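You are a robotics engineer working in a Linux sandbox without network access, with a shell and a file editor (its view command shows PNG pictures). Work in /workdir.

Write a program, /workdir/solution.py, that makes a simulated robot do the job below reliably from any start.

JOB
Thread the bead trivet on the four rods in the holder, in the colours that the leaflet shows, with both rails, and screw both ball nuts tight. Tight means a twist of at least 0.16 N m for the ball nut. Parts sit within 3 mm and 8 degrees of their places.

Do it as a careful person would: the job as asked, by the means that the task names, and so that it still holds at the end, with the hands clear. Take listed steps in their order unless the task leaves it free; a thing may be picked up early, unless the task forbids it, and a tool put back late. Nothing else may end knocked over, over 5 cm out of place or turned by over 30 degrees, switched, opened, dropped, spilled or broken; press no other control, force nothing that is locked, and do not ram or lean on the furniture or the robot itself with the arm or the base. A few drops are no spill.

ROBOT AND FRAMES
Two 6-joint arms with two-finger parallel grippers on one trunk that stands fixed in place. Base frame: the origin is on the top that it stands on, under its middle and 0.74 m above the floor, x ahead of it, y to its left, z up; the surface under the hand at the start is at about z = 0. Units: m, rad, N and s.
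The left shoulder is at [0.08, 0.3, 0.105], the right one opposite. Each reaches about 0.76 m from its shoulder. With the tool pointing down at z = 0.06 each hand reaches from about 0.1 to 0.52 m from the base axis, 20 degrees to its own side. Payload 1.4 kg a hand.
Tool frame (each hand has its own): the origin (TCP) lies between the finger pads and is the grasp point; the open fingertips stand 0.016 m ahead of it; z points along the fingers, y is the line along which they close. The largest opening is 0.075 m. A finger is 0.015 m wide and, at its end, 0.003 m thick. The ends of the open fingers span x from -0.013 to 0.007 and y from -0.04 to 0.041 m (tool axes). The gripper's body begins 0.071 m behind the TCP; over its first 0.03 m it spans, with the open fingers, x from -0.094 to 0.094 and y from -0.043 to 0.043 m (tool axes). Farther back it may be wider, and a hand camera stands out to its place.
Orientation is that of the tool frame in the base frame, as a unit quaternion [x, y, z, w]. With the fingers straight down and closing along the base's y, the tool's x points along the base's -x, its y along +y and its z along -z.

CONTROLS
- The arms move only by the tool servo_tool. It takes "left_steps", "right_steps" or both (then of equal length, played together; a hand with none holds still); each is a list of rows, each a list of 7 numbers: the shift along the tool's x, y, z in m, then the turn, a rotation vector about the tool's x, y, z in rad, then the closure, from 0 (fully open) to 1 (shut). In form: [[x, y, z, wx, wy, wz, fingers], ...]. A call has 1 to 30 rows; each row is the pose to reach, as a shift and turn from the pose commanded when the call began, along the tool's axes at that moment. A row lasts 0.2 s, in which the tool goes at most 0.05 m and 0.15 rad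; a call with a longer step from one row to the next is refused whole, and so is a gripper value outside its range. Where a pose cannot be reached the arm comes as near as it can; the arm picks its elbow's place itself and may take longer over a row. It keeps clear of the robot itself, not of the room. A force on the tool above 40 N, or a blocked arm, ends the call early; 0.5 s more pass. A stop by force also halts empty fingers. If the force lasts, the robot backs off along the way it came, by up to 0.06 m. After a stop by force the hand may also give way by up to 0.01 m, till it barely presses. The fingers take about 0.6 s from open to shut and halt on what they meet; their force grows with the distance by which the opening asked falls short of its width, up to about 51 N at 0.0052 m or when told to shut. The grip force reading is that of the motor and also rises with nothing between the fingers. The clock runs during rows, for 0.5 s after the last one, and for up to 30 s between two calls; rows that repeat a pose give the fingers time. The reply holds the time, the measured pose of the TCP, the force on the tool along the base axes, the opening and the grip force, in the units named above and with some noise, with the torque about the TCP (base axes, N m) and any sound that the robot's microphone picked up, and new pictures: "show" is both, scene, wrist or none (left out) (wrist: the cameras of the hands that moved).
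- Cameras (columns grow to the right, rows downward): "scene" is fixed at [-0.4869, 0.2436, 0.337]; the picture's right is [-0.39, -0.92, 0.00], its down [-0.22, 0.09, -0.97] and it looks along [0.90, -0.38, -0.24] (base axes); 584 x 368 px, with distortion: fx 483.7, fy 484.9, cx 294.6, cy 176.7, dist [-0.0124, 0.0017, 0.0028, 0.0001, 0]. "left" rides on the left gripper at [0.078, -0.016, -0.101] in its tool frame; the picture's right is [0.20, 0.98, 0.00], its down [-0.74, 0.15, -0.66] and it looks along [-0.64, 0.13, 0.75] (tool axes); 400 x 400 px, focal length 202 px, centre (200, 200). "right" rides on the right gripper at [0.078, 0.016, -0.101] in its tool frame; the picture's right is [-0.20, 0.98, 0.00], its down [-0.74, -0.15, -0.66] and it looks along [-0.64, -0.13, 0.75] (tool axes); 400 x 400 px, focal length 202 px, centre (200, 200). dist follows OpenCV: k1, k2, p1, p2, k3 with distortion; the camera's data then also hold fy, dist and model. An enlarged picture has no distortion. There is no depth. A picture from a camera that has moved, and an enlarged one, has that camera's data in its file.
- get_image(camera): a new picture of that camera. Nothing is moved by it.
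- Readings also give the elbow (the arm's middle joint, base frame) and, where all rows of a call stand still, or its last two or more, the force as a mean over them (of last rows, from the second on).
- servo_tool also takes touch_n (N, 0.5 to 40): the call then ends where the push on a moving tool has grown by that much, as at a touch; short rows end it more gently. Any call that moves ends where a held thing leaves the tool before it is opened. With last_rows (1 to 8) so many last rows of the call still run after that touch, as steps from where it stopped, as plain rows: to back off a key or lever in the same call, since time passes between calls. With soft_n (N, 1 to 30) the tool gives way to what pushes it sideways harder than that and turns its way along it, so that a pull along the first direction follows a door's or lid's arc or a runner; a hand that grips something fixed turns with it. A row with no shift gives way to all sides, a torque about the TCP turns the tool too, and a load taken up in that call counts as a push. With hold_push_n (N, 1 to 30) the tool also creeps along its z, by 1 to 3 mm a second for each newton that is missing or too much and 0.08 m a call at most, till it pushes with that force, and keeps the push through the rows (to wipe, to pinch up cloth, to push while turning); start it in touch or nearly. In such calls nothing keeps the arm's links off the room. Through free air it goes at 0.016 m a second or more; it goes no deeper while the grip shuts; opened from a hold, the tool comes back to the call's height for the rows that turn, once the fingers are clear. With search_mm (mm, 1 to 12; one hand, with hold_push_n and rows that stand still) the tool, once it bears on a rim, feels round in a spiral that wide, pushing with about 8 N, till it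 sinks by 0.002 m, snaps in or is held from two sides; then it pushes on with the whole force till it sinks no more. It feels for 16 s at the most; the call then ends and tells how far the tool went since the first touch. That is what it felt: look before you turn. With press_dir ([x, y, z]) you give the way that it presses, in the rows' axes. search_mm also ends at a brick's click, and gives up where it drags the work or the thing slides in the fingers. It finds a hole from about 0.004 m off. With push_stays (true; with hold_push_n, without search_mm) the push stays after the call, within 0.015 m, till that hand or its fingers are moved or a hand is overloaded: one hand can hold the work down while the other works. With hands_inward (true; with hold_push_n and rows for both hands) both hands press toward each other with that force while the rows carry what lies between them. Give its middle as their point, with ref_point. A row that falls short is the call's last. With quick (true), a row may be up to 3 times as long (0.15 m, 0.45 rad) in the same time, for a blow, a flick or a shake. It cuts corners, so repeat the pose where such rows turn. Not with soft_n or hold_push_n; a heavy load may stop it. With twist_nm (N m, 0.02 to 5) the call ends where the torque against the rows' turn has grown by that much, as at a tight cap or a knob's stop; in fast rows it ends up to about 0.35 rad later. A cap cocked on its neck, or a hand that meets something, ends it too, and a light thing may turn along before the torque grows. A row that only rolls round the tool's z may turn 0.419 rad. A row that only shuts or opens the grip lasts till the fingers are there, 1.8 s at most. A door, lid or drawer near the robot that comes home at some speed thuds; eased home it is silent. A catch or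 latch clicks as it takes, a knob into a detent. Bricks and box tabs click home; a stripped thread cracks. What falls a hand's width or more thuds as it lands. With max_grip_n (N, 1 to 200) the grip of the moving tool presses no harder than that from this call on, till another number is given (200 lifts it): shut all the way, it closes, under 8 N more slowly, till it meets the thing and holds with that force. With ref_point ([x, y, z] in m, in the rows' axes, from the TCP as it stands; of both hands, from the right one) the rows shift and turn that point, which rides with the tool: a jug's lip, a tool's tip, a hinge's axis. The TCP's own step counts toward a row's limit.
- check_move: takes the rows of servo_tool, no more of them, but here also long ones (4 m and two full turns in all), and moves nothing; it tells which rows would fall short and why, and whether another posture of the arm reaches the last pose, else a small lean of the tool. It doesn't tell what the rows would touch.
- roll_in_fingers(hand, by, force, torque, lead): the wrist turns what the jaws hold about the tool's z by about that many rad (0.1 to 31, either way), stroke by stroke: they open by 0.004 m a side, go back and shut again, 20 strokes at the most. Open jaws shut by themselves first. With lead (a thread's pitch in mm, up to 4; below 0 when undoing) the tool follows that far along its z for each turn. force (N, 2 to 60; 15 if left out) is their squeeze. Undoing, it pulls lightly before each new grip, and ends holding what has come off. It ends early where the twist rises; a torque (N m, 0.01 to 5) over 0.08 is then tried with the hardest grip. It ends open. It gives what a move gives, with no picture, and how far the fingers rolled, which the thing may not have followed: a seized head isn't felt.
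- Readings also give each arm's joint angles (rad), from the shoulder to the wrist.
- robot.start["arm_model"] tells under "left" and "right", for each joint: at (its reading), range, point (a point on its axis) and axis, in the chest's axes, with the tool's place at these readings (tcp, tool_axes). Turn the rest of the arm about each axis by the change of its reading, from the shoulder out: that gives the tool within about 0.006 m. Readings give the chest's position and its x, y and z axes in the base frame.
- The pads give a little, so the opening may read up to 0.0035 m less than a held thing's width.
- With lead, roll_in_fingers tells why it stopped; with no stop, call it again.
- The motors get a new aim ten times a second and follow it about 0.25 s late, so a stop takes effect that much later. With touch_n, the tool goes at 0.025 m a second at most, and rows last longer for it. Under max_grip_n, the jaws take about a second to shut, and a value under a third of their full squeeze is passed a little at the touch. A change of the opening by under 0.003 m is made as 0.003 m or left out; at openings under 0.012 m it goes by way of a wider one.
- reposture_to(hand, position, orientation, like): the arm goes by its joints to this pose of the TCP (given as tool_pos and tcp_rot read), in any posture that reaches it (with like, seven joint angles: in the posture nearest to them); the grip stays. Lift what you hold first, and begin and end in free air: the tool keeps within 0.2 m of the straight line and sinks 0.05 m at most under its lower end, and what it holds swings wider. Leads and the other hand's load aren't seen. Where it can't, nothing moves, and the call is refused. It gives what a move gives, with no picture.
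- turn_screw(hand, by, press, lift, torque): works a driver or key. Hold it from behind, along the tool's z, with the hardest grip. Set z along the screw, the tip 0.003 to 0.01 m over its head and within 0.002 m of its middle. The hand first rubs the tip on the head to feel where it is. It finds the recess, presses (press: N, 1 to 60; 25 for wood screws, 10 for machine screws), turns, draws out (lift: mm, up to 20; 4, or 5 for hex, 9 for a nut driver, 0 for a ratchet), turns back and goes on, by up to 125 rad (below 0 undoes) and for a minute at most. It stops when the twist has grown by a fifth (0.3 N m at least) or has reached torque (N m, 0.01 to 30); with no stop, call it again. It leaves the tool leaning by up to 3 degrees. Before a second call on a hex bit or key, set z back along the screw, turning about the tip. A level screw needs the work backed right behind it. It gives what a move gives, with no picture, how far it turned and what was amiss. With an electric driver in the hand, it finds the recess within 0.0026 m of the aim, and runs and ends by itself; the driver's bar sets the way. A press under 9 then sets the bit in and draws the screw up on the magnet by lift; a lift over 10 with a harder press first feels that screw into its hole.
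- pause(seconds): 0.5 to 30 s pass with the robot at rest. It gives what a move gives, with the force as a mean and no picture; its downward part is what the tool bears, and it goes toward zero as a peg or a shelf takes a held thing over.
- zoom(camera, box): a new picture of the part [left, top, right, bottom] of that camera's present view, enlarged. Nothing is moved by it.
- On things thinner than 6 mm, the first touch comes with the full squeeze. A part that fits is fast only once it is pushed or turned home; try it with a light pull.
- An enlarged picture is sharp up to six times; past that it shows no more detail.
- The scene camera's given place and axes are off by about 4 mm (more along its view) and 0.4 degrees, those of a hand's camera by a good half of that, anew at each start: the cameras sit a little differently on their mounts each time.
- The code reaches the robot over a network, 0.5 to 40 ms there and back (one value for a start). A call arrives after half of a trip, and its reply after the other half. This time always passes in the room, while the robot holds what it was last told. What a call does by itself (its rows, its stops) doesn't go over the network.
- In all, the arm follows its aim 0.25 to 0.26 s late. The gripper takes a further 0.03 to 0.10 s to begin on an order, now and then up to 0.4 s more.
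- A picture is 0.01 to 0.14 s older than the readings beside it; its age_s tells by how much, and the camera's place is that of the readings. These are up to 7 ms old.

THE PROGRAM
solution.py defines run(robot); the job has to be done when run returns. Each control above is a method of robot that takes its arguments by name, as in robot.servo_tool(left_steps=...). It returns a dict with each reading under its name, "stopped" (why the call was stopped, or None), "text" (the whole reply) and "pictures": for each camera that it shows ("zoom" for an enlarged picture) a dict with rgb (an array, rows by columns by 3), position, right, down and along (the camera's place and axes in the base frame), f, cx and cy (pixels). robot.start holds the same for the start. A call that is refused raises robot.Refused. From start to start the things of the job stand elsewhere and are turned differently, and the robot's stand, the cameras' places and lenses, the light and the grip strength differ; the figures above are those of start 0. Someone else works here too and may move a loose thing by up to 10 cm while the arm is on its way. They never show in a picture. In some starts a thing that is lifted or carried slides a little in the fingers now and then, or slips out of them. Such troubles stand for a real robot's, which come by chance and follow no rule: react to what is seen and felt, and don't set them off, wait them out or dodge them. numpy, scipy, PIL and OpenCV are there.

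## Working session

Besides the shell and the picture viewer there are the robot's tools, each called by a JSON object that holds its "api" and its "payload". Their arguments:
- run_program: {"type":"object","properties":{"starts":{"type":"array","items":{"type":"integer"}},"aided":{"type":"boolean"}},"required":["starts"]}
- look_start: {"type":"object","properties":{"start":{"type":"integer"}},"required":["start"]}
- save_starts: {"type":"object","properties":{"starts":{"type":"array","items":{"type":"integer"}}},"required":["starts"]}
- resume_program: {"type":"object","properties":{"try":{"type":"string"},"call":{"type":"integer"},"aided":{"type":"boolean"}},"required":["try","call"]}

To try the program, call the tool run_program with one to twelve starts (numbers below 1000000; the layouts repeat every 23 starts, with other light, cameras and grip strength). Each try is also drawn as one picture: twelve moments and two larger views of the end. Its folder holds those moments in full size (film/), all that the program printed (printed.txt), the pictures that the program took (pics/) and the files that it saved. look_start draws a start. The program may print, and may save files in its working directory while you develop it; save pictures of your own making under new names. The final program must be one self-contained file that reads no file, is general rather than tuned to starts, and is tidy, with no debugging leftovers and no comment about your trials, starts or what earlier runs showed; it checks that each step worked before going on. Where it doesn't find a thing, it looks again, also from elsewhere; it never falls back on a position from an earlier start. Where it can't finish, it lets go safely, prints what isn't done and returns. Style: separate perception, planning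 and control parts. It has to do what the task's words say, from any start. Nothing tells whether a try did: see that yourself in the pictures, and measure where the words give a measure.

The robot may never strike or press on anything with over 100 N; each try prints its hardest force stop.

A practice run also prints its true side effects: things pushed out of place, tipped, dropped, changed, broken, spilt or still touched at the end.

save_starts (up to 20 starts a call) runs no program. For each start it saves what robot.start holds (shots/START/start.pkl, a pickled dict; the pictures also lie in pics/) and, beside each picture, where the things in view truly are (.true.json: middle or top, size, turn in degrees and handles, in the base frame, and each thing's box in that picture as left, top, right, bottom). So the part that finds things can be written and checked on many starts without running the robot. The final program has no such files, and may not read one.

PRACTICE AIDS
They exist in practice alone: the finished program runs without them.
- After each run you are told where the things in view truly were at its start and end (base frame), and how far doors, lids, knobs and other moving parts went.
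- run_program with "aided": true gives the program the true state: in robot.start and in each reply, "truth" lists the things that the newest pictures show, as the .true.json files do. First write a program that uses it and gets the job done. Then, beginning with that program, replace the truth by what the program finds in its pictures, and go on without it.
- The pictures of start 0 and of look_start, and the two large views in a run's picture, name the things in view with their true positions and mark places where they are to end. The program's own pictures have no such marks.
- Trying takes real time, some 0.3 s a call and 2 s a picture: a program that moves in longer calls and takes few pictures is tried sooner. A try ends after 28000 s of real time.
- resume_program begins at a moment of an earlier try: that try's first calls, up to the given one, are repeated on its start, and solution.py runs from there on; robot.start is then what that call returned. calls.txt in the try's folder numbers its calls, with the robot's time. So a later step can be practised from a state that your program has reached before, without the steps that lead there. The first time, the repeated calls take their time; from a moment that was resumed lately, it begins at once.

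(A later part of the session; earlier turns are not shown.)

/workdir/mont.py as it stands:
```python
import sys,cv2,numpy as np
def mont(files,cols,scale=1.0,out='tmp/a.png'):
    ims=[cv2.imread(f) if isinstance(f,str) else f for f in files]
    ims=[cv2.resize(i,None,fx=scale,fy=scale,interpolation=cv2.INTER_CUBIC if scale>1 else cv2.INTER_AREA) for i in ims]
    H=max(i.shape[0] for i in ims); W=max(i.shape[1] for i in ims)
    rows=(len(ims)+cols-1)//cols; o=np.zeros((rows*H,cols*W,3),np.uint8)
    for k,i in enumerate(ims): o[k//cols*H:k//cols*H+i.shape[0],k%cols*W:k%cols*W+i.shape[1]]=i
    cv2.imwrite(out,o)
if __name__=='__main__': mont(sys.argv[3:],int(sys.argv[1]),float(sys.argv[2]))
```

View /workdir/runs/037_start89/film.png

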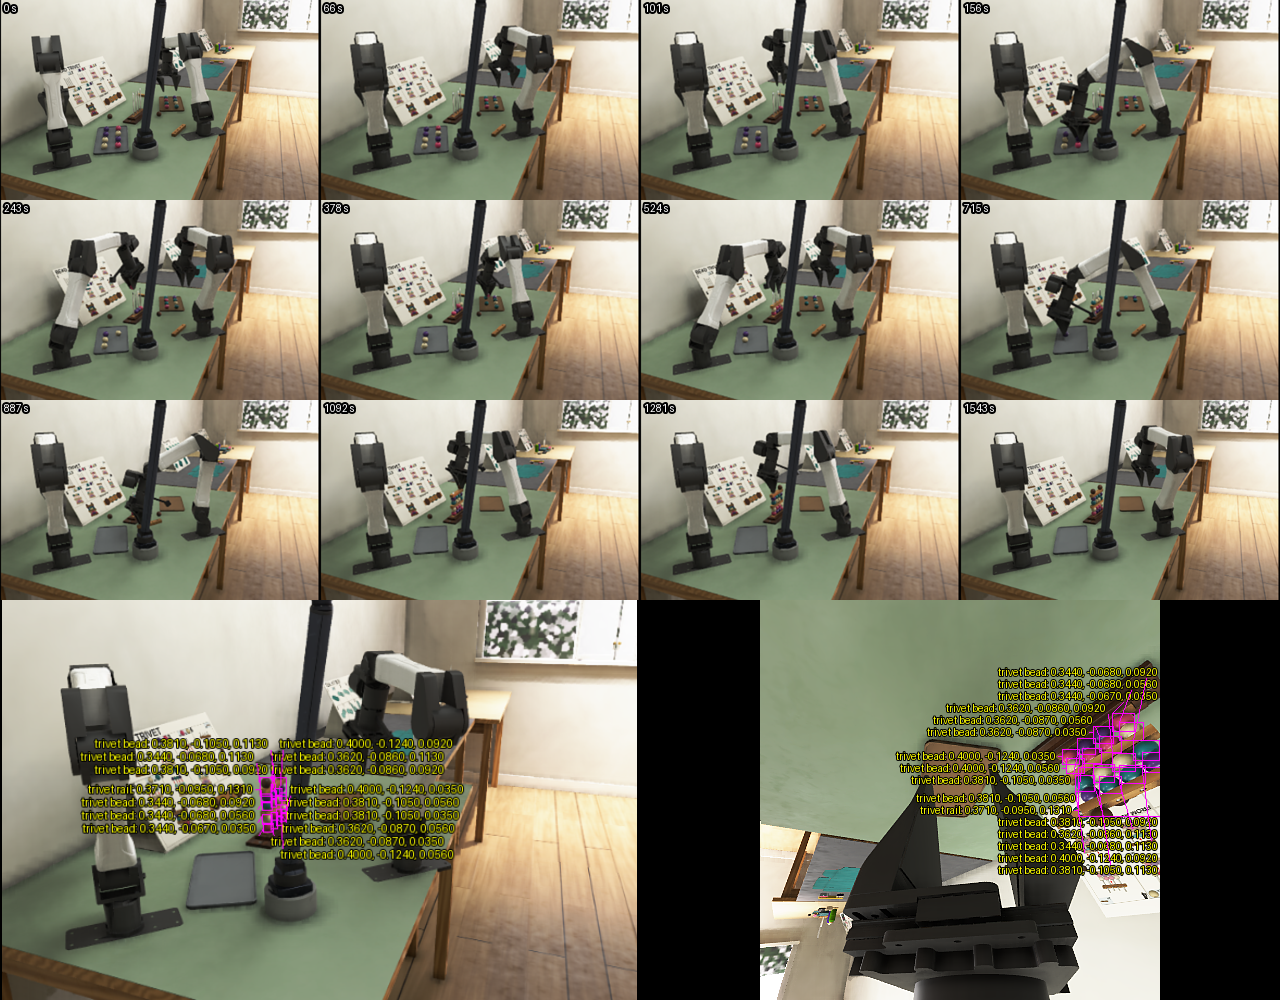

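```bash
cd /workdir && ls runs/037_start55 && awk '{print $3}' runs/037_start55/calls.txt | sort | uniq -c | sort -rn | head; head -5 runs/037_start55/calls.txt; grep -n "check_move" runs/037_start55/calls.txt | awk -F: 'NR%500==1'
```

```text
calls.txt
film
film.png
pics
printed.txt
solution.py
  10244 s
1 0.8 s reposture_to
2 1.5 s reposture_to
3 3.4 s servo_tool
4 6.2 s servo_tool
5 8.5 s servo_tool
43:43 67.4 s check_move
1111:1111 695.1 s check_move
1611:1611 712.9 s check_move
2115:2115 733.9 s check_move
2620:2620 758.5 s check_move
3120:3120 775.7 s check_move
3624:3624 797.4 s check_move
4124:4124 815.7 s check_move
4629:4629 851.9 s check_move
5131:5131 873.3 s check_move
5642:5642 901.2 s check_move
6144:6144 922.2 s check_move
6682:6682 1032.8 s check_move
7184:7184 1054.4 s check_move
7692:7692 1078.6 s check_move
8199:8199 1103.8 s check_move
8701:8701 1125.3 s check_move
9205:9205 1145.7 s check_move
```

```bash
cd /workdir && awk '{print $4}' runs/037_start55/calls.txt | sort | uniq -c | sort -rn | head; awk '{ if ($4!=p) {if (p!="") print s, t0, p, n; s=$1; t0=$2; n=0; p=$4}; n++ } END {print s,t0,p,n}' runs/037_start55/calls.txt | awk '$4>12' ; cat runs/037_start55/printed.txt; ls runs/037_start55/pics | wc -l
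```

```text
   8924 check_move
    671 servo_tool
    312 zoom
    261 reposture_to
     76 get_image
667 680.7 check_move 1232
1903 726.2 check_move 459
2369 750.3 check_move 1232
3605 796.7 check_move 545
4157 834.7 check_move 533
4692 858.1 check_move 549
5255 887.9 check_move 601
5858 912.2 check_move 549
6454 1025.4 check_move 513
6969 1046.9 check_move 311
7289 1064.7 check_move 483
7781 1089.5 check_move 574
8357 1113.3 check_move 702
9063 1141.1 check_move 517
Setback after 11 parts: the cream part is not where it was.
Setback after 11 parts: the cream part is not where it was.
Setback after 11 parts: the cream part is not where it was.
Setback after 11 parts: the cream part is not where it was.
Setback after 15 parts: the teal part has rolled in the fingers.
Setback after 19 parts: the nut part has moved.
The trivet is threaded and both nuts are tight.
782
```

```bash
cd /workdir && cat src/64_job.py
```

```text
# ======================================================================================
# The job
# ======================================================================================

# A picture that shows too little can make a fit fail; that counts as a setback too.
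TROUBLES = (Setback, ValueError, IndexError, cv2.error)


class Job:
    """Takes the assembly on step by step, and tries a step again after a setback."""

    PATIENCE = 20

    def __init__(self, robot):
        self.cell = Workcell(robot)
        self.steps, self.tight, self.stale, self.tried = None, 0, False, []

    @property
    def threaded(self):
        return self.cell.scene.threaded if self.steps else []

    @property
    def progress(self):
        return bool(self.steps) + len(self.threaded) + self.tight

    def work(self):
        """Returns None when the job is done, else the last setback."""
        best, idle, trouble = 0, 0, None
        while self.tight < 2:
            if idle > self.PATIENCE:
                return trouble or Setback("the parts could not be brought within reach")
            try:
                self.advance()
            except TROUBLES as setback:
                note("!!", setback)
                print(f"Setback after {len(self.threaded)} parts: {setback}.")
                trouble = setback
                self.recover(setback)
            idle += 1
            if self.progress > best:
                best, idle, self.cell.unrest, self.tried = self.progress, 0, 0, []
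                checkpoint(self)
        return None

    def advance(self):
        holding = [arm for arm in self.cell.arms if arm.load]
        if self.steps is None:
            self.steps = assembly_steps(self.cell.survey())
        elif holding:
            self.deliver(holding[0], *self.steps[len(self.threaded)])
        elif sum(kind == "nut" for kind, _ in self.threaded) > self.tight:
            screw_down(self.cell)
            self.tight += 1
        else:
            self.fetch(*self.steps[len(self.threaded)])

    def attempts(self, move):
        """How often this arm has gone for a part at this place since the job last got on."""
        return sum(arm is move.arm and np.linalg.norm(place - move.part.middle) < 0.015 for arm, place in self.tried)

    def best_of(self, moves, kind):
        moves = [replace(move, cost=move.cost + 2 * self.attempts(move)) for move in moves]
        return self.cell.choose(moves, f"take a {kind} part", lambda move: self.cell.admits(move.arm, move.take, kind))

    def next_move(self, kind, rods):
        """Straight onto the rods unless that cannot be done or keeps failing; else by way of a better place."""
        cell = self.cell
        parts = [part for part in cell.scene.loose if part.kind == kind]
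        onto = ways_onto(cell.spaces, cell.scene, kind, rods)
        direct = direct_moves(cell.spaces, parts, onto)
        with suppress(NoChoice):
            return self.best_of([move for move in direct if self.attempts(move) <= 2], kind)
        with suppress(NoChoice):
            return self.best_of(relay_moves(cell.spaces, cell.scene, parts, onto), kind)
        return self.best_of(direct, kind)

    def fetch(self, kind, rods):
        cell = self.cell
        if self.stale or not any(part.kind == kind for part in cell.scene.loose):
            cell.search()
        self.stale = True
        move = self.next_move(kind, rods)
        self.tried.append((move.arm, move.part.middle))
        self.stale = False
        note("==", kind, rods, move.arm.side, move.part.place, move.direct, "%.1f" % move.cost)
        pick(cell, move)

    def deliver(self, arm, kind, rods):
        cell, load = self.cell, arm.load
        cell.recall_holder(arm)
        options = []
        if load.chances > 0:
            options = rod_options(cell.space(arm), cell.scene.holder, kind, rods, [Grip(load.pose, load.pose)])
        if options:
            load.chances -= 1
            thread(cell, arm, rods, inverse(cell.scene.holder) @ cell.choose(options, "thread it").part)
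        else:
            self.put_by(arm, rods)

    def put_by(self, arm, rods):
        """Sets the held part down where it can be taken afresh."""
        cell, kind = self.cell, arm.load.kind
        handy = handy_spots(cell.spaces, cell.scene, kind, ways_onto(cell.spaces, cell.scene, kind, rods))
        ways = ways_down(cell.space(arm), cell.scene, arm.load, handy)
        put = cell.choose(ways, f"set the {kind} part down", lambda way: cell.admits(arm, way, kind))
        note("== put by", arm.side, put.part[:3, 3] * 1e3, "%.1f" % put.cost, "slant %.0f" % np.degrees(angle_between(put.grip.hold[:3, 2], arm.load.pose[:3, 2])))
        set_down(cell, arm, put)

    def recover(self, setback):
        cell = self.cell
        cell.unrest += 1
        for arm in cell.arms if self.steps else []:
            with suppress(Setback):
                back_off(cell, arm)
            if arm.load and not arm.holds:
                cell.scene.dropped.add(arm.load.kind)
                arm.load, self.stale = None, True
        if self.steps and isinstance(setback, Missing):
            kind = self.steps[len(self.threaded)][0]
            self.stale |= sum(part.kind == kind for part in cell.scene.loose) < cell.unused(kind)

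    def leave(self):
        """Sets down what is held and takes both hands away."""
        for arm in self.cell.arms if self.steps else []:
            for attempt in range(4):
                try:
                    if arm.load and attempt < 2:
                        self.put_by(arm, self.steps[len(self.threaded)][1])
                    elif arm.load:
                        let_go(arm)
                    self.cell.park(arm)
                    break
                except TROUBLES as setback:
                    self.recover(setback)

    def undone(self):
        if self.steps is None:
            return "everything"
        left = [f"{kind} on rod {', '.join(str(rod + 1) for rod in rods)}"
                for kind, rods in self.steps[len(self.threaded):]]
        return "; ".join(left + [f"tightening {2 - self.tight} of the nuts"])


def run(robot):
    job = Job(robot)
    trouble = job.work()
    job.leave()
    print(f"Not done: {job.undone()} ({trouble})." if trouble else "The trivet is threaded and both nuts are tight.")
```

```bash
cd /workdir && cat src/60_cell.py
```

```text
# ---------------------------------------------------------------- getting about and looking round

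SURVEY = np.array([(0.17, 10, -25, 0.16, 3), (0.17, 25, 25, 0.16, 3), (0.17, 40, 75, 0.16, 3),
                   (0.2, 65, 65, 0.25, 25), (0.2, 25, 25, 0.25, 25), (0.2, -15, -15, 0.25, 25)])
PARKED = (0.17, 0, 0, 0.19, 15)
STOCK = {"rail": 2, "nut": 2, **dict.fromkeys(COLOURS, 4)}


def lookout(arm, radius, bearing, facing, height, tilt):
    """A posture by the tool's place from the arm's foot; bearing and facing are degrees toward the middle."""
    bearing, facing = np.radians([bearing, facing]) * -np.sign(arm.chain.foot[1])
    place = arm.chain.foot + [radius * np.cos(bearing), radius * np.sin(bearing), height]
    return arm.chain.solve(frame(hand_axes(facing, np.radians(tilt)), place))


class Workcell:
    """Both arms and what is known of the things round them.

    Its unrest grows with each setback, and makes it look from other places and choose other ways."""

    def __init__(self, robot):
        self.arms = [Arm(robot, side) for side in ("left", "right")]
        self.scene, self.sighted = None, {}
        self.unrest, self.random = 0, np.random.default_rng(0)

    def choose(self, options, what, allowed=bool):
        ranked = sorted(options, key=lambda option: option.cost + 1.5 * self.unrest * self.random.random())
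        choice = next(filter(allowed, ranked), None)
        if choice is None:
            raise NoChoice(f"no way was found to {what}")
        return choice

    def admits(self, arm, option, kind):
        """Whether the robot lets an arm down to a grip on the table, with some play toward its body."""
        self.park(self.other(arm))
        standoff, play = withdrawn(option.tool, STANDOFF), 0.009 / (1 + self.unrest // 2)
        above = arm.posture_for(shifted(standoff, np.array([[0.06, 0, 0.06], [0, 0, 0.04], [0, 0, 0]])))
        poses = shifted(np.array([standoff, option.tool])[:, None], play * np.array([[-1, 1, -1], [-1, -1, -1]]))
        postures = arm.calibration.joints(poses.reshape(-1, 4, 4))
        postures = np.vstack([above, postures[arm.chain.slack(postures) > 0.02]])
        return arm.barred(postures, option.grip.opening(kind)) in ([], [0])

    def other(self, arm):
        return self.arms[1 - self.arms.index(arm)]

    def space(self, arm, without=()):
        other = self.other(arm)
        return Space(self.scene, arm.calibration, other.calibration, lookout(other, *PARKED), without)

    @property
    def spaces(self):
        return {arm: partial(self.space, arm) for arm in self.arms}

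    def park(self, arm):
        if np.abs(arm.joints - lookout(arm, *PARKED)).max() > 0.1:
            self.route(arm, lookout(arm, *PARKED))

    def travel(self, arm, goal):
        self.park(self.other(arm))
        self.route(arm, goal)

    def route(self, arm, goal):
        opening = max(arm.opening, FULL_OPENING * (1 - arm.closure))
        load = arm.load and moved(arm.load.pose, part_spheres(arm.load.kind))
        way = find_route(self.space(arm), arm.joints, goal, opening, load, arm.barred)
        if way is None:
            raise Setback(f"no clear way was found for the {arm.side} arm")
        arm.follow(way)

    def lookouts(self):
        scatter = self.random.uniform([0, -5, -10, 0, -2], [0, 3, 10, 0.02, 2], SURVEY.shape)
        return SURVEY + min(self.unrest, 2) * scatter

    def survey(self):
        """Calibrates the arms and finds everything on the table; returns the colours that the leaflet shows."""
        views = []
        for arm in self.arms:
            arm.follow([lookout(arm, *PARKED)])
        for arm in self.arms:
            plain = []
            for spot in self.lookouts():
                arm.follow([lookout(arm, *spot)])
                plain.append(arm.look())
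                if spot[-1] > 15:
                    views += [arm.zoom([x, 110], 100) for x in (100, 300)]
            arm.follow([lookout(arm, *PARKED)])
            arm.calibration.mount = find_mount(plain)
            views += plain
        balls = [ball for view in views for ball in find_balls(view)]
        misfit = calibrate([arm.calibration for arm in self.arms], balls)
        note("misfit", misfit)
        if misfit > 0.008:
            raise Setback("the beads do not show well enough to calibrate the arms")
        for view in views:
            view.pose = view.calibration.camera(view.joints)
        holders, leaflets = find_standing(HOLDER_PATTERN, views), find_standing(LEAFLET_PATTERN, views)
        if not holders or not leaflets:
            raise Setback("the holder or the leaflet does not show")
        self.scene = Scene(holders[0][1], leaflets[0][1], [])
        readings = [read_drawing(view, self.scene.leaflet) for view in views]
        self.take_stock(views, balls)
        return bead_colours(readings) or self.study_leaflet(readings)

    def study_leaflet(self, readings):
        for arm, spot in itertools.product(self.arms, self.lookouts()[3:]):
            self.travel(arm, lookout(arm, *spot))
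            view = arm.zoom_on(carry(self.scene.leaflet, on_sheet(*DRAWING)), 0.08)
            readings.append(read_drawing(view, self.scene.leaflet))
            if bead_colours(readings):
                return bead_colours(readings)
        raise Setback("the leaflet cannot be read")

    def search(self):
        """Looks the whole table over again."""
        views = []
        for arm, spot in itertools.product(self.arms, self.lookouts()):
            with suppress(Setback):
                self.travel(arm, lookout(arm, *spot))
                views.append(arm.look())
                if spot[-1] > 15:
                    views += [arm.zoom([x, 110], 100) for x in (100, 300)]
        self.take_stock(views, [ball for view in views for ball in find_balls(view)])

    def take_stock(self, views, balls):
        scene = self.scene
        scene.bare = bare_table(views)
        for view in views:
            view.hide(carry(scene.leaflet, leaflet_corners()))
        groups = group([ball for ball in balls if lies_loose(ball, scene)], 0.03)
        groups.sort(key=lambda sightings: -sum(ball.support / ball.distance ** 2 for ball in sightings))
        found = [Part(g[0].kind, frame(None, g[0].place - middle_of(g[0].kind))) for g in groups]
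        for view in views:
            view.hide(carry(scene.holder, box_corners([SOCKET[0], SOCKET[1], scene.tops().max()])))
        found += [Part("rail", pose) for pose in find_rails(views)]
        scene.loose = [part for kind in STOCK for part in [p for p in found if p.kind == kind][:self.unused(kind)]]
        note("stock", [(p.kind, *(p.place[:2] * 1e3).round().astype(int).tolist()) for p in scene.loose])

    def unused(self, kind):
        return STOCK[kind] - sum(threaded == kind for threaded, _ in self.scene.threaded)

    def locate(self, arm, part):
        """Finds a part again from close by, and every ball round it."""
        scene, view = self.scene, arm.look()
        view.hide(carry(scene.leaflet, leaflet_corners()))
        seen, balls = [], find_balls(view)
        faint = part.kind != "rail" and expected_ball(view, part)
        if faint and all(angle_between(faint.ray, ball.ray) > faint.angle for ball in balls):
            balls.append(faint)
        for ball in balls:
            if ball.distance < 0.35 and lies_loose(ball, scene):
                same = [p for p in scene.loose if p.kind == ball.kind and p not in seen
                        and np.linalg.norm(p.middle - ball.place) < 0.025]
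                if not same:
                    note("new", ball.kind, ball.place)
                    same = [Part(ball.kind, frame())]
                    scene.loose += same
                seen.append(min(same, key=lambda p: np.linalg.norm(p.middle - ball.place)))
                seen[-1].pose = shifted(seen[-1].pose, ball.place - seen[-1].middle)
        pose = refind_rail(view, part.pose) if part.kind == "rail" else part.pose if part in seen else None
        if pose is None:
            scene.loose.remove(part)
            raise Missing(f"the {part.kind} part is not where it was")
        part.pose = pose

    def measure(self, arm, part, shift):
        """Refines the pose of a part, given in the base frame, from a close-up; returns that view."""
        view = arm.close_up(part.kind, part.pose)
        pose = measure_part(view, part.kind, [part.pose], shift)
        if pose is None:
            raise Setback(f"the {part.kind} part does not show where it should be")
        part.pose = pose
        return view

    def measure_load(self, arm, hanging=True):
        """Finds how the held part lies in the fingers; a ball that may have rolled there is unfit for the rods."""
        load = arm.load
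        if not arm.holds:
            raise Setback(f"the {arm.side} hand has lost its part")
        view = arm.close_up(load.kind, arm.tool @ load.pose)
        tool = view.pose @ inverse(arm.calibration.mount)
        guesses = [tool @ shifted(load.pose, [0, 0, slide]) for slide in (0.0, 0.008)]
        pose = measure_part(view, load.kind, guesses, 0.003, 0.03)
        if pose is None:
            raise Setback(f"the {load.kind} part does not show between the fingers")
        leniency = 1 + 0.15 * self.unrest
        if hanging and load.kind in COLOURS:
            axis = hole_axis(view, load.kind, pose)
            note("  axis %.1f" % np.degrees(angle_between(axis, pose[:3, 2])), axis @ pose[:3, :3] * 57.3)
            if angle_between(axis, pose[:3, 2]) > 0.15 * leniency:
                pose, load.chances = tipped(load.kind, pose, axis), -1
        if hanging and load.kind == "nut" and np.linalg.norm(pose[:3, 3] - carry(tool, load.place)) > 0.003 * leniency:
            load.chances = -1
        load.pose = inverse(tool) @ pose
        return view

    def recall_holder(self, arm):
        """Goes by the holder's pose as this arm last saw it, since each arm errs in its own way."""
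        self.scene.holder = self.sighted.get(arm.side, self.scene.holder)

    def sight_holder(self, arm, doubt, hanging=True):
        """Measures the held part and the holder against each other."""
        views = [self.measure_load(arm, hanging)] if arm.load else []
        views.append(arm.zoom_on(carry(self.scene.holder, np.vstack([box_corners(PLATE), ROD_TIPS])), 0.01))
        for view in views if arm.load else []:
            view.hide(outline(arm.load.kind, arm.tool @ arm.load.pose, view))
        fit = fit_holder(views, self.scene, doubt)
        if fit.support < 0.6:
            fit = fit_holder(views, self.scene, 2.5 * doubt)
        note("  holder sup %.2f n %d" % (fit.support, fit.count), "moved", gap_between(self.scene.holder, fit.pose, ROD_TIPS.mean(0)) * 1e3)
        if fit.support < 0.6:
            raise Setback("the holder does not show where it should be")
        self.scene.holder = self.sighted[arm.side] = fit.pose
        return views[-1]
```

View /workdir/runs/037_start55/film.png

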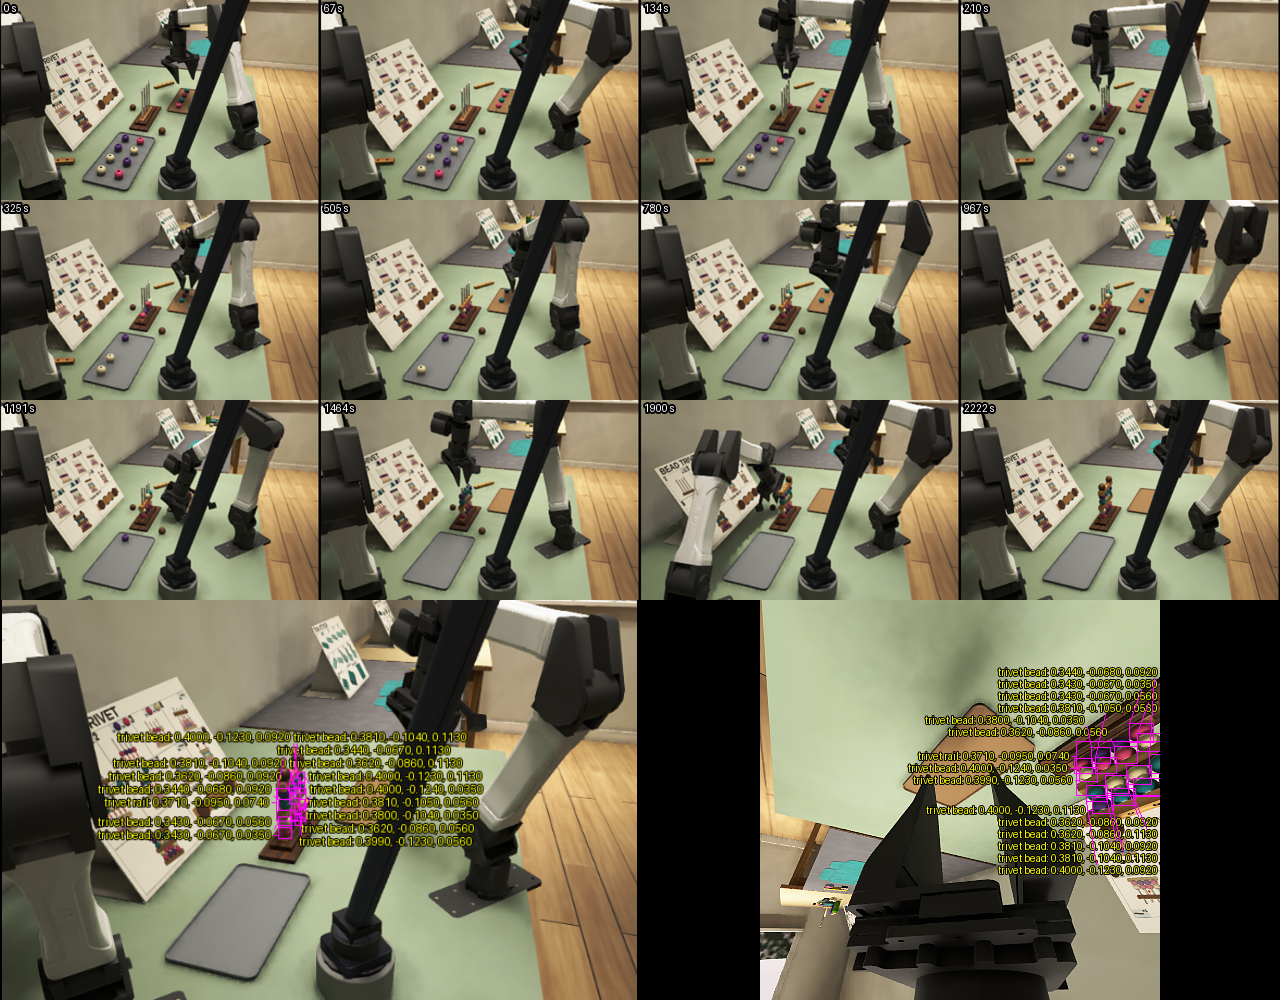

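```bash
cd /workdir && cat tmp/p.py; awk '$4!="check_move" && $1>630 && $1<9700 {printf "%s:%s:%s ", $1,$2,substr($4,1,3)}' runs/037_start55/calls.txt; echo; ls runs/037_start55/pics | grep png | sed -n 170,270p | tr '\n' ' '
```

```text
import sys,glob,cv2,os
sys.path.insert(0,'/workdir/dev'); sys.path.insert(0,'/workdir')
from mont import mont
ims=[]
for a in sys.argv[4:]:
    for i in range(int(a.split('-')[0]),int(a.split('-')[-1])+1):
        for f in sorted(glob.glob(sys.argv[3]+'/pics/%03d_*.png'%i)):
            im=cv2.resize(cv2.imread(f),(400,400)); cv2.putText(im,str(i),(5,25),0,.9,(0,0,255),2); ims.append(im)
mont(ims,int(sys.argv[1]),float(sys.argv[2]))
632:638.1:ser 633:638.1:get 635:640.9:ser 636:640.9:get 638:644.1:ser 639:644.1:get 641:646.3:ser 642:646.3:get 643:646.3:zoo 644:646.4:zoo 646:649.1:ser 647:649.2:get 648:649.2:zoo 649:649.2:zoo 651:652.0:ser 652:652.0:get 653:652.1:zoo 654:652.1:zoo 657:671.4:ser 658:671.5:get 660:675.0:ser 662:677.4:ser 663:677.4:get 665:680.6:ser 666:680.6:get 1899:726.1:ser 1900:726.1:get 1901:726.1:zoo 1902:726.2:zoo 2362:744.6:ser 2364:747.0:ser 2365:747.0:get 2367:750.2:ser 2368:750.2:get 3601:796.5:ser 3602:796.5:get 3603:796.6:zoo 3604:796.6:zoo 4150:827.4:ser 4151:827.4:get 4153:832.3:ser 4155:834.7:ser 4156:834.7:get 4690:858.0:ser 4691:858.1:get 5241:880.3:ser 5242:880.3:get 5243:880.3:zoo 5244:880.4:zoo 5246:883.1:ser 5247:883.2:get 5248:883.2:zoo 5249:883.2:zoo 5251:885.4:ser 5253:887.8:ser 5254:887.8:get 5856:912.1:ser 5857:912.2:get 6407:934.4:ser 6408:934.4:get 6409:934.5:zoo 6410:934.5:zoo 6412:937.3:ser 6413:937.3:get 6414:937.4:zoo 6415:937.4:zoo 6418:970.2:ser 6419:970.2:get 6420:971.1:zoo 6421:972.4:ser 6422:973.1:rep 6423:974.3:ser 6424:975.0:rep 6425:975.8:rep 6426:976.9:ser 6427:977.7:rep 6428:978.4:rep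 6429:979.6:ser 6430:979.6:zoo 6431:982.2:ser 6432:983.7:ser 6433:985.1:ser 6434:986.4:ser 6435:988.1:ser 6436:988.2:zoo 6439:1010.8:ser 6440:1010.8:zoo 6441:1012.6:ser 6442:1014.6:ser 6443:1015.5:ser 6444:1017.2:ser 6447:1020.0:ser 6448:1020.0:get 6450:1023.3:ser 6452:1025.3:ser 6453:1025.3:get 6967:1046.8:ser 6968:1046.8:get 7280:1061.7:ser 7281:1061.7:get 7282:1061.8:zoo 7283:1061.8:zoo 7285:1064.6:ser 7286:1064.6:get 7287:1064.6:zoo 7288:1064.7:zoo 7772:1085.2:ser 7773:1085.2:get 7774:1085.2:zoo 7775:1085.3:zoo 7777:1087.5:ser 7779:1089.4:ser 7780:1089.5:get 8355:1113.2:ser 8356:1113.2:get 9059:1141.0:ser 9060:1141.0:get 9061:1141.0:zoo 9062:1141.1:zoo 9580:1163.2:ser 9581:1163.2:get 9582:1163.3:zoo 9583:1163.3:zoo 9586:1182.4:ser 9587:1182.4:get 9588:1183.5:zoo 9589:1184.8:ser 9590:1185.5:rep 9591:1186.7:ser 9592:1186.7:zoo 9593:1189.1:ser 9594:1190.6:ser 9595:1192.0:ser 9596:1193.3:ser 9597:1195.0:ser 9598:1195.1:zoo 9600:1199.8:ser 9601:1200.5:rep 9602:1201.3:rep 9603:1202.4:ser 9604:1202.4:zoo 9605:1202.6:zoo 9606:1204.0:ser 9607:1204.7:rep 9608:1205.9:ser 9609:1205.9:zoo 9610:1206.0:zoo 9611:1209.3:ser 9612:1209.3:zoo 9613:1209.3:zoo 9614:1210.5:ser 9615:1212.1:ser 9616:1212.1:zoo 9619:1216.8:ser 9620:1216.8:get 9621:1217.7:zoo 9622:1219.0:ser 9623:1219.8:rep 9624:1220.9:ser 9625:1221.7:rep 9626:1222.4:rep 9627:1223.5:ser 9628:1223.6:zoo 9629:1226.0:ser 9630:1227.5:ser 9631:1228.8:ser 9632:1230.2:ser 9633:1231.9:ser 9634:1231.9:zoo 9636:1236.0:ser 9637:1236.7:rep 9638:1237.5:rep 9639:1238.6:ser 9640:1238.6:zoo 9641:1238.8:zoo 9642:1240.0:ser 9643:1240.8:rep 9644:1241.9:ser 9645:1241.9:zoo 9646:1242.1:zoo 9647:1245.0:ser 9648:1245.0:zoo 9649:1245.0:zoo 9650:1246.2:ser 9651:1247.7:ser 9652:1247.8:zoo 9655:1252.4:ser 9656:1252.4:get 9657:1253.2:zoo 9658:1254.5:ser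 9659:1255.3:rep 9660:1256.4:ser 9661:1257.2:rep 9662:1258.0:rep 9663:1259.1:ser 9664:1259.1:zoo 9665:1261.5:ser 9666:1263.1:ser 9667:1264.4:ser 9668:1265.7:ser 9669:1267.5:ser 9670:1267.5:zoo 9672:1272.0:ser 9673:1272.8:rep 9674:1273.5:rep 9675:1274.6:ser 9676:1274.7:zoo 9677:1274.8:zoo 9678:1276.0:ser 9679:1276.7:rep 9680:1278.0:ser 9681:1278.0:zoo 9682:1278.1:zoo 9683:1280.9:ser 9684:1280.9:zoo 9685:1281.0:zoo 9686:1282.2:ser 9687:1283.7:ser 9688:1283.8:zoo 9691:1288.2:ser 9692:1288.2:get 9693:1289.2:zoo 9694:1290.5:ser 9695:1291.2:rep 9696:1292.3:ser 9697:1292.4:zoo 9698:1294.8:ser 9699:1296.1:ser 
364_zoom.png 3652_right.png 3653_zoom.png 3654_zoom.png 367_zoom.png 371_right.png 372_zoom.png 383_zoom.png 387_zoom.png 392_zoom.png 399_zoom.png 400_zoom.png 407_zoom.png 408_zoom.png 410_zoom.png 411_zoom.png 414_zoom.png 4202_right.png 4207_left.png 421_left.png 422_zoom.png 429_zoom.png 433_zoom.png 437_zoom.png 444_zoom.png 445_zoom.png 464_zoom.png 465_zoom.png 4742_left.png 485_zoom.png 486_zoom.png 506_zoom.png 507_zoom.png 517_zoom.png 518_zoom.png 520_zoom.png 521_zoom.png 524_zoom.png 5294_left.png 5295_zoom.png 5296_zoom.png 5299_left.png 5300_zoom.png 5301_zoom.png 5306_right.png 531_right.png 532_zoom.png 539_zoom.png 543_zoom.png 549_zoom.png 555_zoom.png 556_zoom.png 576_zoom.png 577_zoom.png 590_zoom.png 5910_right.png 591_zoom.png 594_zoom.png 595_zoom.png 598_zoom.png 602_right.png 603_zoom.png 610_zoom.png 615_zoom.png 622_zoom.png 623_zoom.png 636_zoom.png 637_zoom.png 639_zoom.png 640_zoom.png 643_zoom.png 6461_right.png 6462_zoom.png 6463_zoom.png 6466_right.png 6467_zoom.png 6468_zoom.png 6473_right.png 6474_zoom.png 647_right.png 6484_zoom.png 6490_zoom.png 6494_zoom.png 6503_right.png 6508_left.png 652_left.png 656_left.png 659_left.png 662_left.png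 663_zoom.png 664_zoom.png 667_left.png 668_zoom.png 669_zoom.png 672_left.png 673_zoom.png 674_zoom.png 679_right.png 682_right.png 685_right.png 688_right.png 
```

```bash
cd /workdir && python3 tmp/p.py 5 0.7 runs/037_start55 602-690
```

```text
(no output)
```

View /workdir/tmp/a.png

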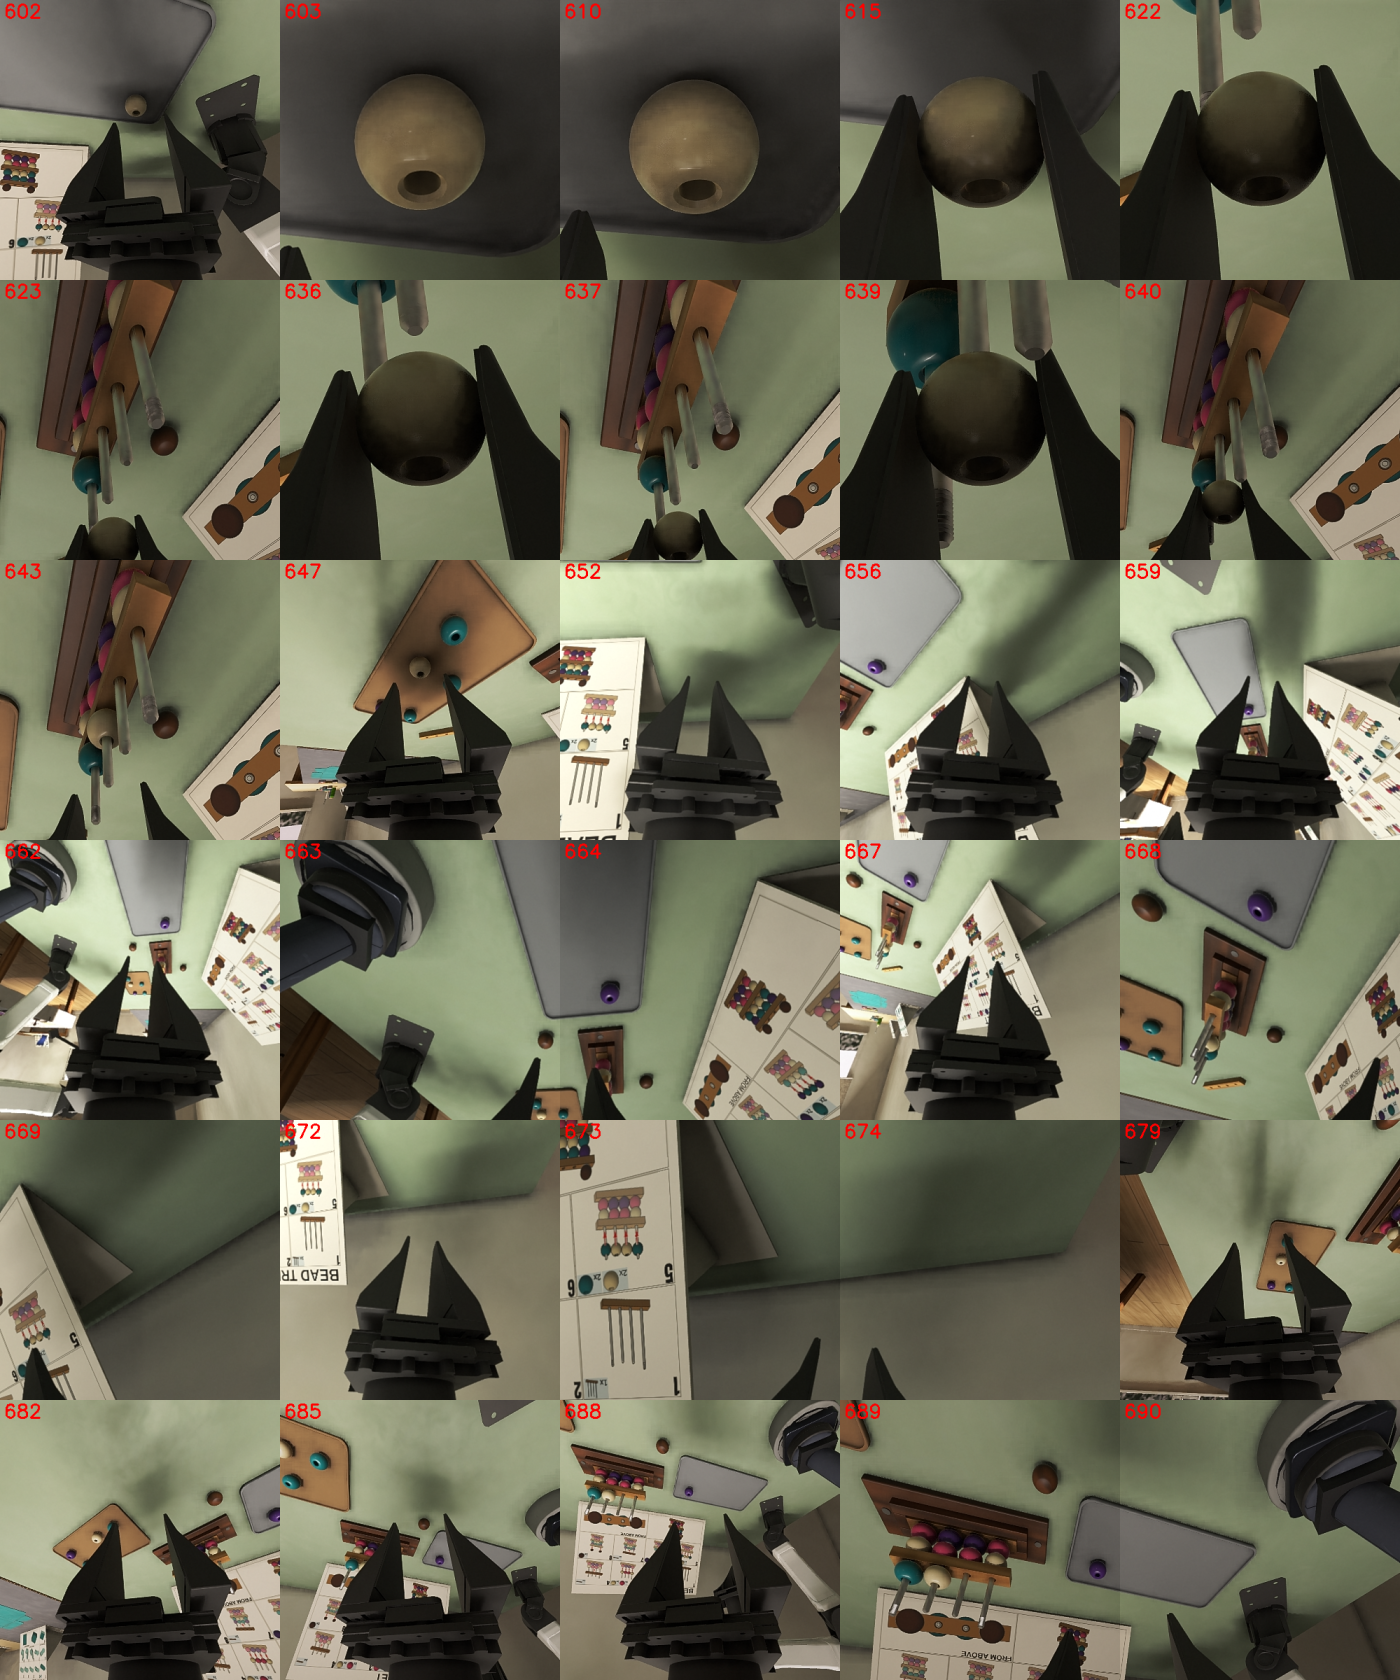

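```bash
cd /workdir && cat src/40_space.py
```

```text
# ======================================================================================
# Planning
# ======================================================================================

def beaded(start, end, radius, spacing):
    """A capsule as a row of spheres (x, y, z, radius)."""
    count = int(np.linalg.norm(np.subtract(end, start)) / spacing) + 2
    return np.c_[np.linspace(start, end, count), np.full(count, radius)]


def moved(pose, spheres):
    return np.c_[carry(pose, spheres[:, :3]), spheres[:, 3]]


def part_spheres(kind):
    if kind == "rail":
        return np.vstack([beaded([-0.052, y, 0.007], [0.052, y, 0.007], 0.0075, 0.007) for y in (-0.002, 0.002)])
    return np.array([[*middle_of(kind), width_of(kind) / 2]])


def holder_spheres():
    rods = [beaded(tip * [1, 1, 0], tip - [0, 0, 0.002], ROD_RADIUS, 0.003) for tip in ROD_TIPS]
    plate = [beaded([-0.091, y, 0.005], [0.091, y, 0.005], 0.006, 0.007) for y in (-0.029, 0.029)]
    ends = [beaded([x, -0.029, 0.005], [x, 0.029, 0.005], 0.006, 0.007) for x in (-0.091, 0.091)]
    socket = [beaded([-0.064, y, 0.016], [0.064, y, 0.016], 0.009, 0.008) for y in (-0.011, 0.011)]
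    return np.vstack(rods + plate + ends + socket)


def link_spheres(calibration, q):
    """Spheres round an arm's elbow, forearm and wrist motors, for an array of postures."""
    points = calibration.chain.skeleton(q + calibration.values[:6])[0] + calibration.values[12:]
    shoulder, elbow, forearm, wrist = np.moveaxis(points, -2, 0)
    outward = unit(np.cross(np.cross(forearm - wrist, forearm - elbow), forearm - wrist))
    links = [shoulder + t * (elbow - shoulder) for t in (0.65, 0.82, 1.0)]
    links += [elbow + t * (forearm - elbow) for t in (0.25, 0.5, 0.75, 1.0)]
    return np.stack(links + [forearm + 0.04 * outward, wrist + 0.045 * outward], -2), 0.042


@lru_cache
def hand_hulls(opening):
    """Corner points and face planes of the gripper's convex pieces, the camera included."""
    motor = corners([-0.075, -0.031, -0.2], [-0.013, 0.031, -0.095])
    camera = np.vstack([corners([0.07, -0.032, -0.125], [0.102, 0.032, -0.095]),
                        corners([-0.015, -0.025, -0.135], [-0.01, 0.025, -0.1])])
    return [(piece, np.unique(ConvexHull(piece).equations.round(6), axis=0))
            for piece in gripper_pieces(opening) + [motor, camera]]


MAST = np.vstack([[0, 0, 0.025, 0.058], beaded([0, 0, 0.07], [-0.17, 0, 0.47], 0.036, 0.03)])


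class Space:
    """What one arm has to keep clear of."""

    def __init__(self, scene, calibration, other, other_joints, without=()):
        self.calibration = calibration
        leaflet = carry(scene.leaflet, leaflet_corners())
        rims = [beaded(leaflet[a], leaflet[b], 0.004, 0.012)
                for a, b in ((0, 1), (0, 2), (1, 3), (2, 3), (2, 4), (3, 5))]
        parts = [moved(p.pose, part_spheres(p.kind)) for p in scene.loose if p not in without]
        parts += [moved(scene.holder @ p.pose, part_spheres(p.kind)) for p in scene.stack()]
        feet = [beaded(foot, foot + 0.11 * UP, 0.055, 0.03)
                for foot in (c.chain.foot + c.values[12:] for c in (calibration, other))]
        links, radius = link_spheres(other, other_joints)
        hand = carry(other.tool(other_joints), np.vstack([piece for piece, _ in hand_hulls(FULL_OPENING)]))
        self.spheres = np.vstack([moved(scene.holder, holder_spheres()), MAST, *rims, *parts, *feet,
                                  np.c_[links, np.full(len(links), radius)], np.c_[hand, np.full(len(hand), 0.035)]])
        self.easel = ConvexHull(leaflet).equations
        self.back = scene.holder[:3, 1] * np.sign(scene.holder[:3, 1] @ scene.leaflet[:3, 1])
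        self.wall = max([(leaflet @ self.back).max()] + [p.place @ self.back + 0.09 for p in scene.loose])

    def clearance(self, q, opening, load=None, floor=0.0, fingertips=0.0):
        """Least distance to anything, per posture; load holds the spheres of a carried part."""
        q = np.reshape(q, (-1, 6))
        return np.concatenate([self.measure(q[k:k + 200], round(opening, 3), load, floor, fingertips)
                               for k in range(0, len(q), 200)] or [np.zeros(0)])

    def measure(self, q, opening, load, floor, fingertips):
        tool, hulls = self.calibration.tool(q), hand_hulls(opening)
        middles, radius = link_spheres(self.calibration, q)
        radii = np.full(middles.shape[1], radius)
        if load is not None:
            middles, radii = np.hstack([middles, carry(tool, load[:, :3])]), np.r_[radii, load[:, 3]]
        gaps = cdist(middles.reshape(-1, 3), self.spheres[:, :3]) - self.spheres[:, 3]
        least = (gaps.min(1).reshape(len(q), -1) - radii).min(1)

        vertices = np.vstack([piece for piece, _ in hulls])
        points, radii = np.hstack([middles, carry(tool, vertices)]), np.r_[radii, np.zeros(len(vertices))]
        above = points[..., 2] - floor + np.r_[np.zeros(middles.shape[1]), fingertips * (vertices[:, 2] > -0.02)]
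        off_easel = (points @ self.easel[:, :3].T + self.easel[:, 3]).max(-1)
        off_wall = self.wall - points @ self.back
        least = np.minimum(least, (np.minimum.reduce([above, off_easel, off_wall]) - radii).min(1))

        local = carry(inverse(tool), self.spheres[:, :3])
        for piece, planes in hulls:
            reach = np.linalg.norm(piece - piece.mean(0), axis=1).max() + self.spheres[:, 3] + 0.04
            posture, sphere = np.nonzero(((local - piece.mean(0)) ** 2).sum(-1) < reach ** 2)
            gaps = (local[posture, sphere] @ planes[:, :3].T + planes[:, 3]).max(1) - self.spheres[sphere, 3]
            np.minimum.at(least, posture, gaps)
        return np.minimum(least, 0.04)


JOINT_WEIGHTS = np.array([1.0, 1.0, 0.8, 0.5, 0.5, 0.3])
TUCKED = np.array([0.0, -0.35, 1.75, 1.15, np.pi / 2, 0.0])


def between(start, goal, step):
    count = int(np.ceil(np.abs((goal - start) * JOINT_WEIGHTS).max() / step)) + 1
    return np.linspace(start, goal, max(count, 2))


def find_route(space, start, goal, opening, load, barred):
    """Postures through which the arm gets from start to goal with room to spare, or None.

    barred names the legs of a route that the robot would not go."""
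    def room(q):
        return space.clearance(q, opening, load, floor=0.02)

    ends = np.array([start, goal])
    end_room, end_places = room(ends), space.calibration.tool(ends)[:, :3, 3]

    def free(q, margin):
        away = cdist(space.calibration.tool(q)[:, :3, 3], end_places)
        return room(q) >= np.minimum((end_room - 0.002 + 0.15 * away).min(1), margin)

    if free(between(start, goal, 0.02), 0.024).all() and not barred(ends[1:], opening):
        return [goal]
    random, chain = np.random.default_rng(0), space.calibration.chain
    for count, margin in ((120, 0.024), (400, 0.024), (400, 0.015)):
        nodes = start + np.clip(random.uniform(-0.4, 1.4, (count, 1)), 0, 1) * (goal - start)
        pull = random.uniform(0, 1, (count, 1)) ** 1.5 * random.uniform(0.3, 1.3, (count, 6)) * [0, 1, 1, 1, 1, 0.5]
        nodes += pull * (TUCKED - nodes) + random.normal(0, 0.2, (count, 6)) * random.uniform(0, 1, (count, 1))
        nodes = nodes[chain.slack(nodes) > 0.04]
        nodes = np.vstack([ends, nodes[free(nodes, margin)]])
        lengths = cdist(nodes * JOINT_WEIGHTS, nodes * JOINT_WEIGHTS) + 0.08
        lengths[0, 1] = lengths[1, 0] = 0.0
        passed = set()
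        for _ in range(4 * count):
            before = dijkstra(lengths, indices=0, return_predecessors=True)[1]
            if before[1] < 0:
                break
            path = [1]
            while path[0]:
                path.insert(0, before[path[0]])
            legs = list(zip(path, path[1:]))
            for a, b in legs:
                if (a, b) not in passed and not free(between(nodes[a], nodes[b], 0.02), margin).all():
                    break
                passed.add((a, b))
            else:
                refused = barred(nodes[path[1:]], opening)
                if not refused:
                    return list(nodes[path[1:]])
                a, b = legs[refused[0]]
            lengths[a, b] = lengths[b, a] = 0.0
    return None
```

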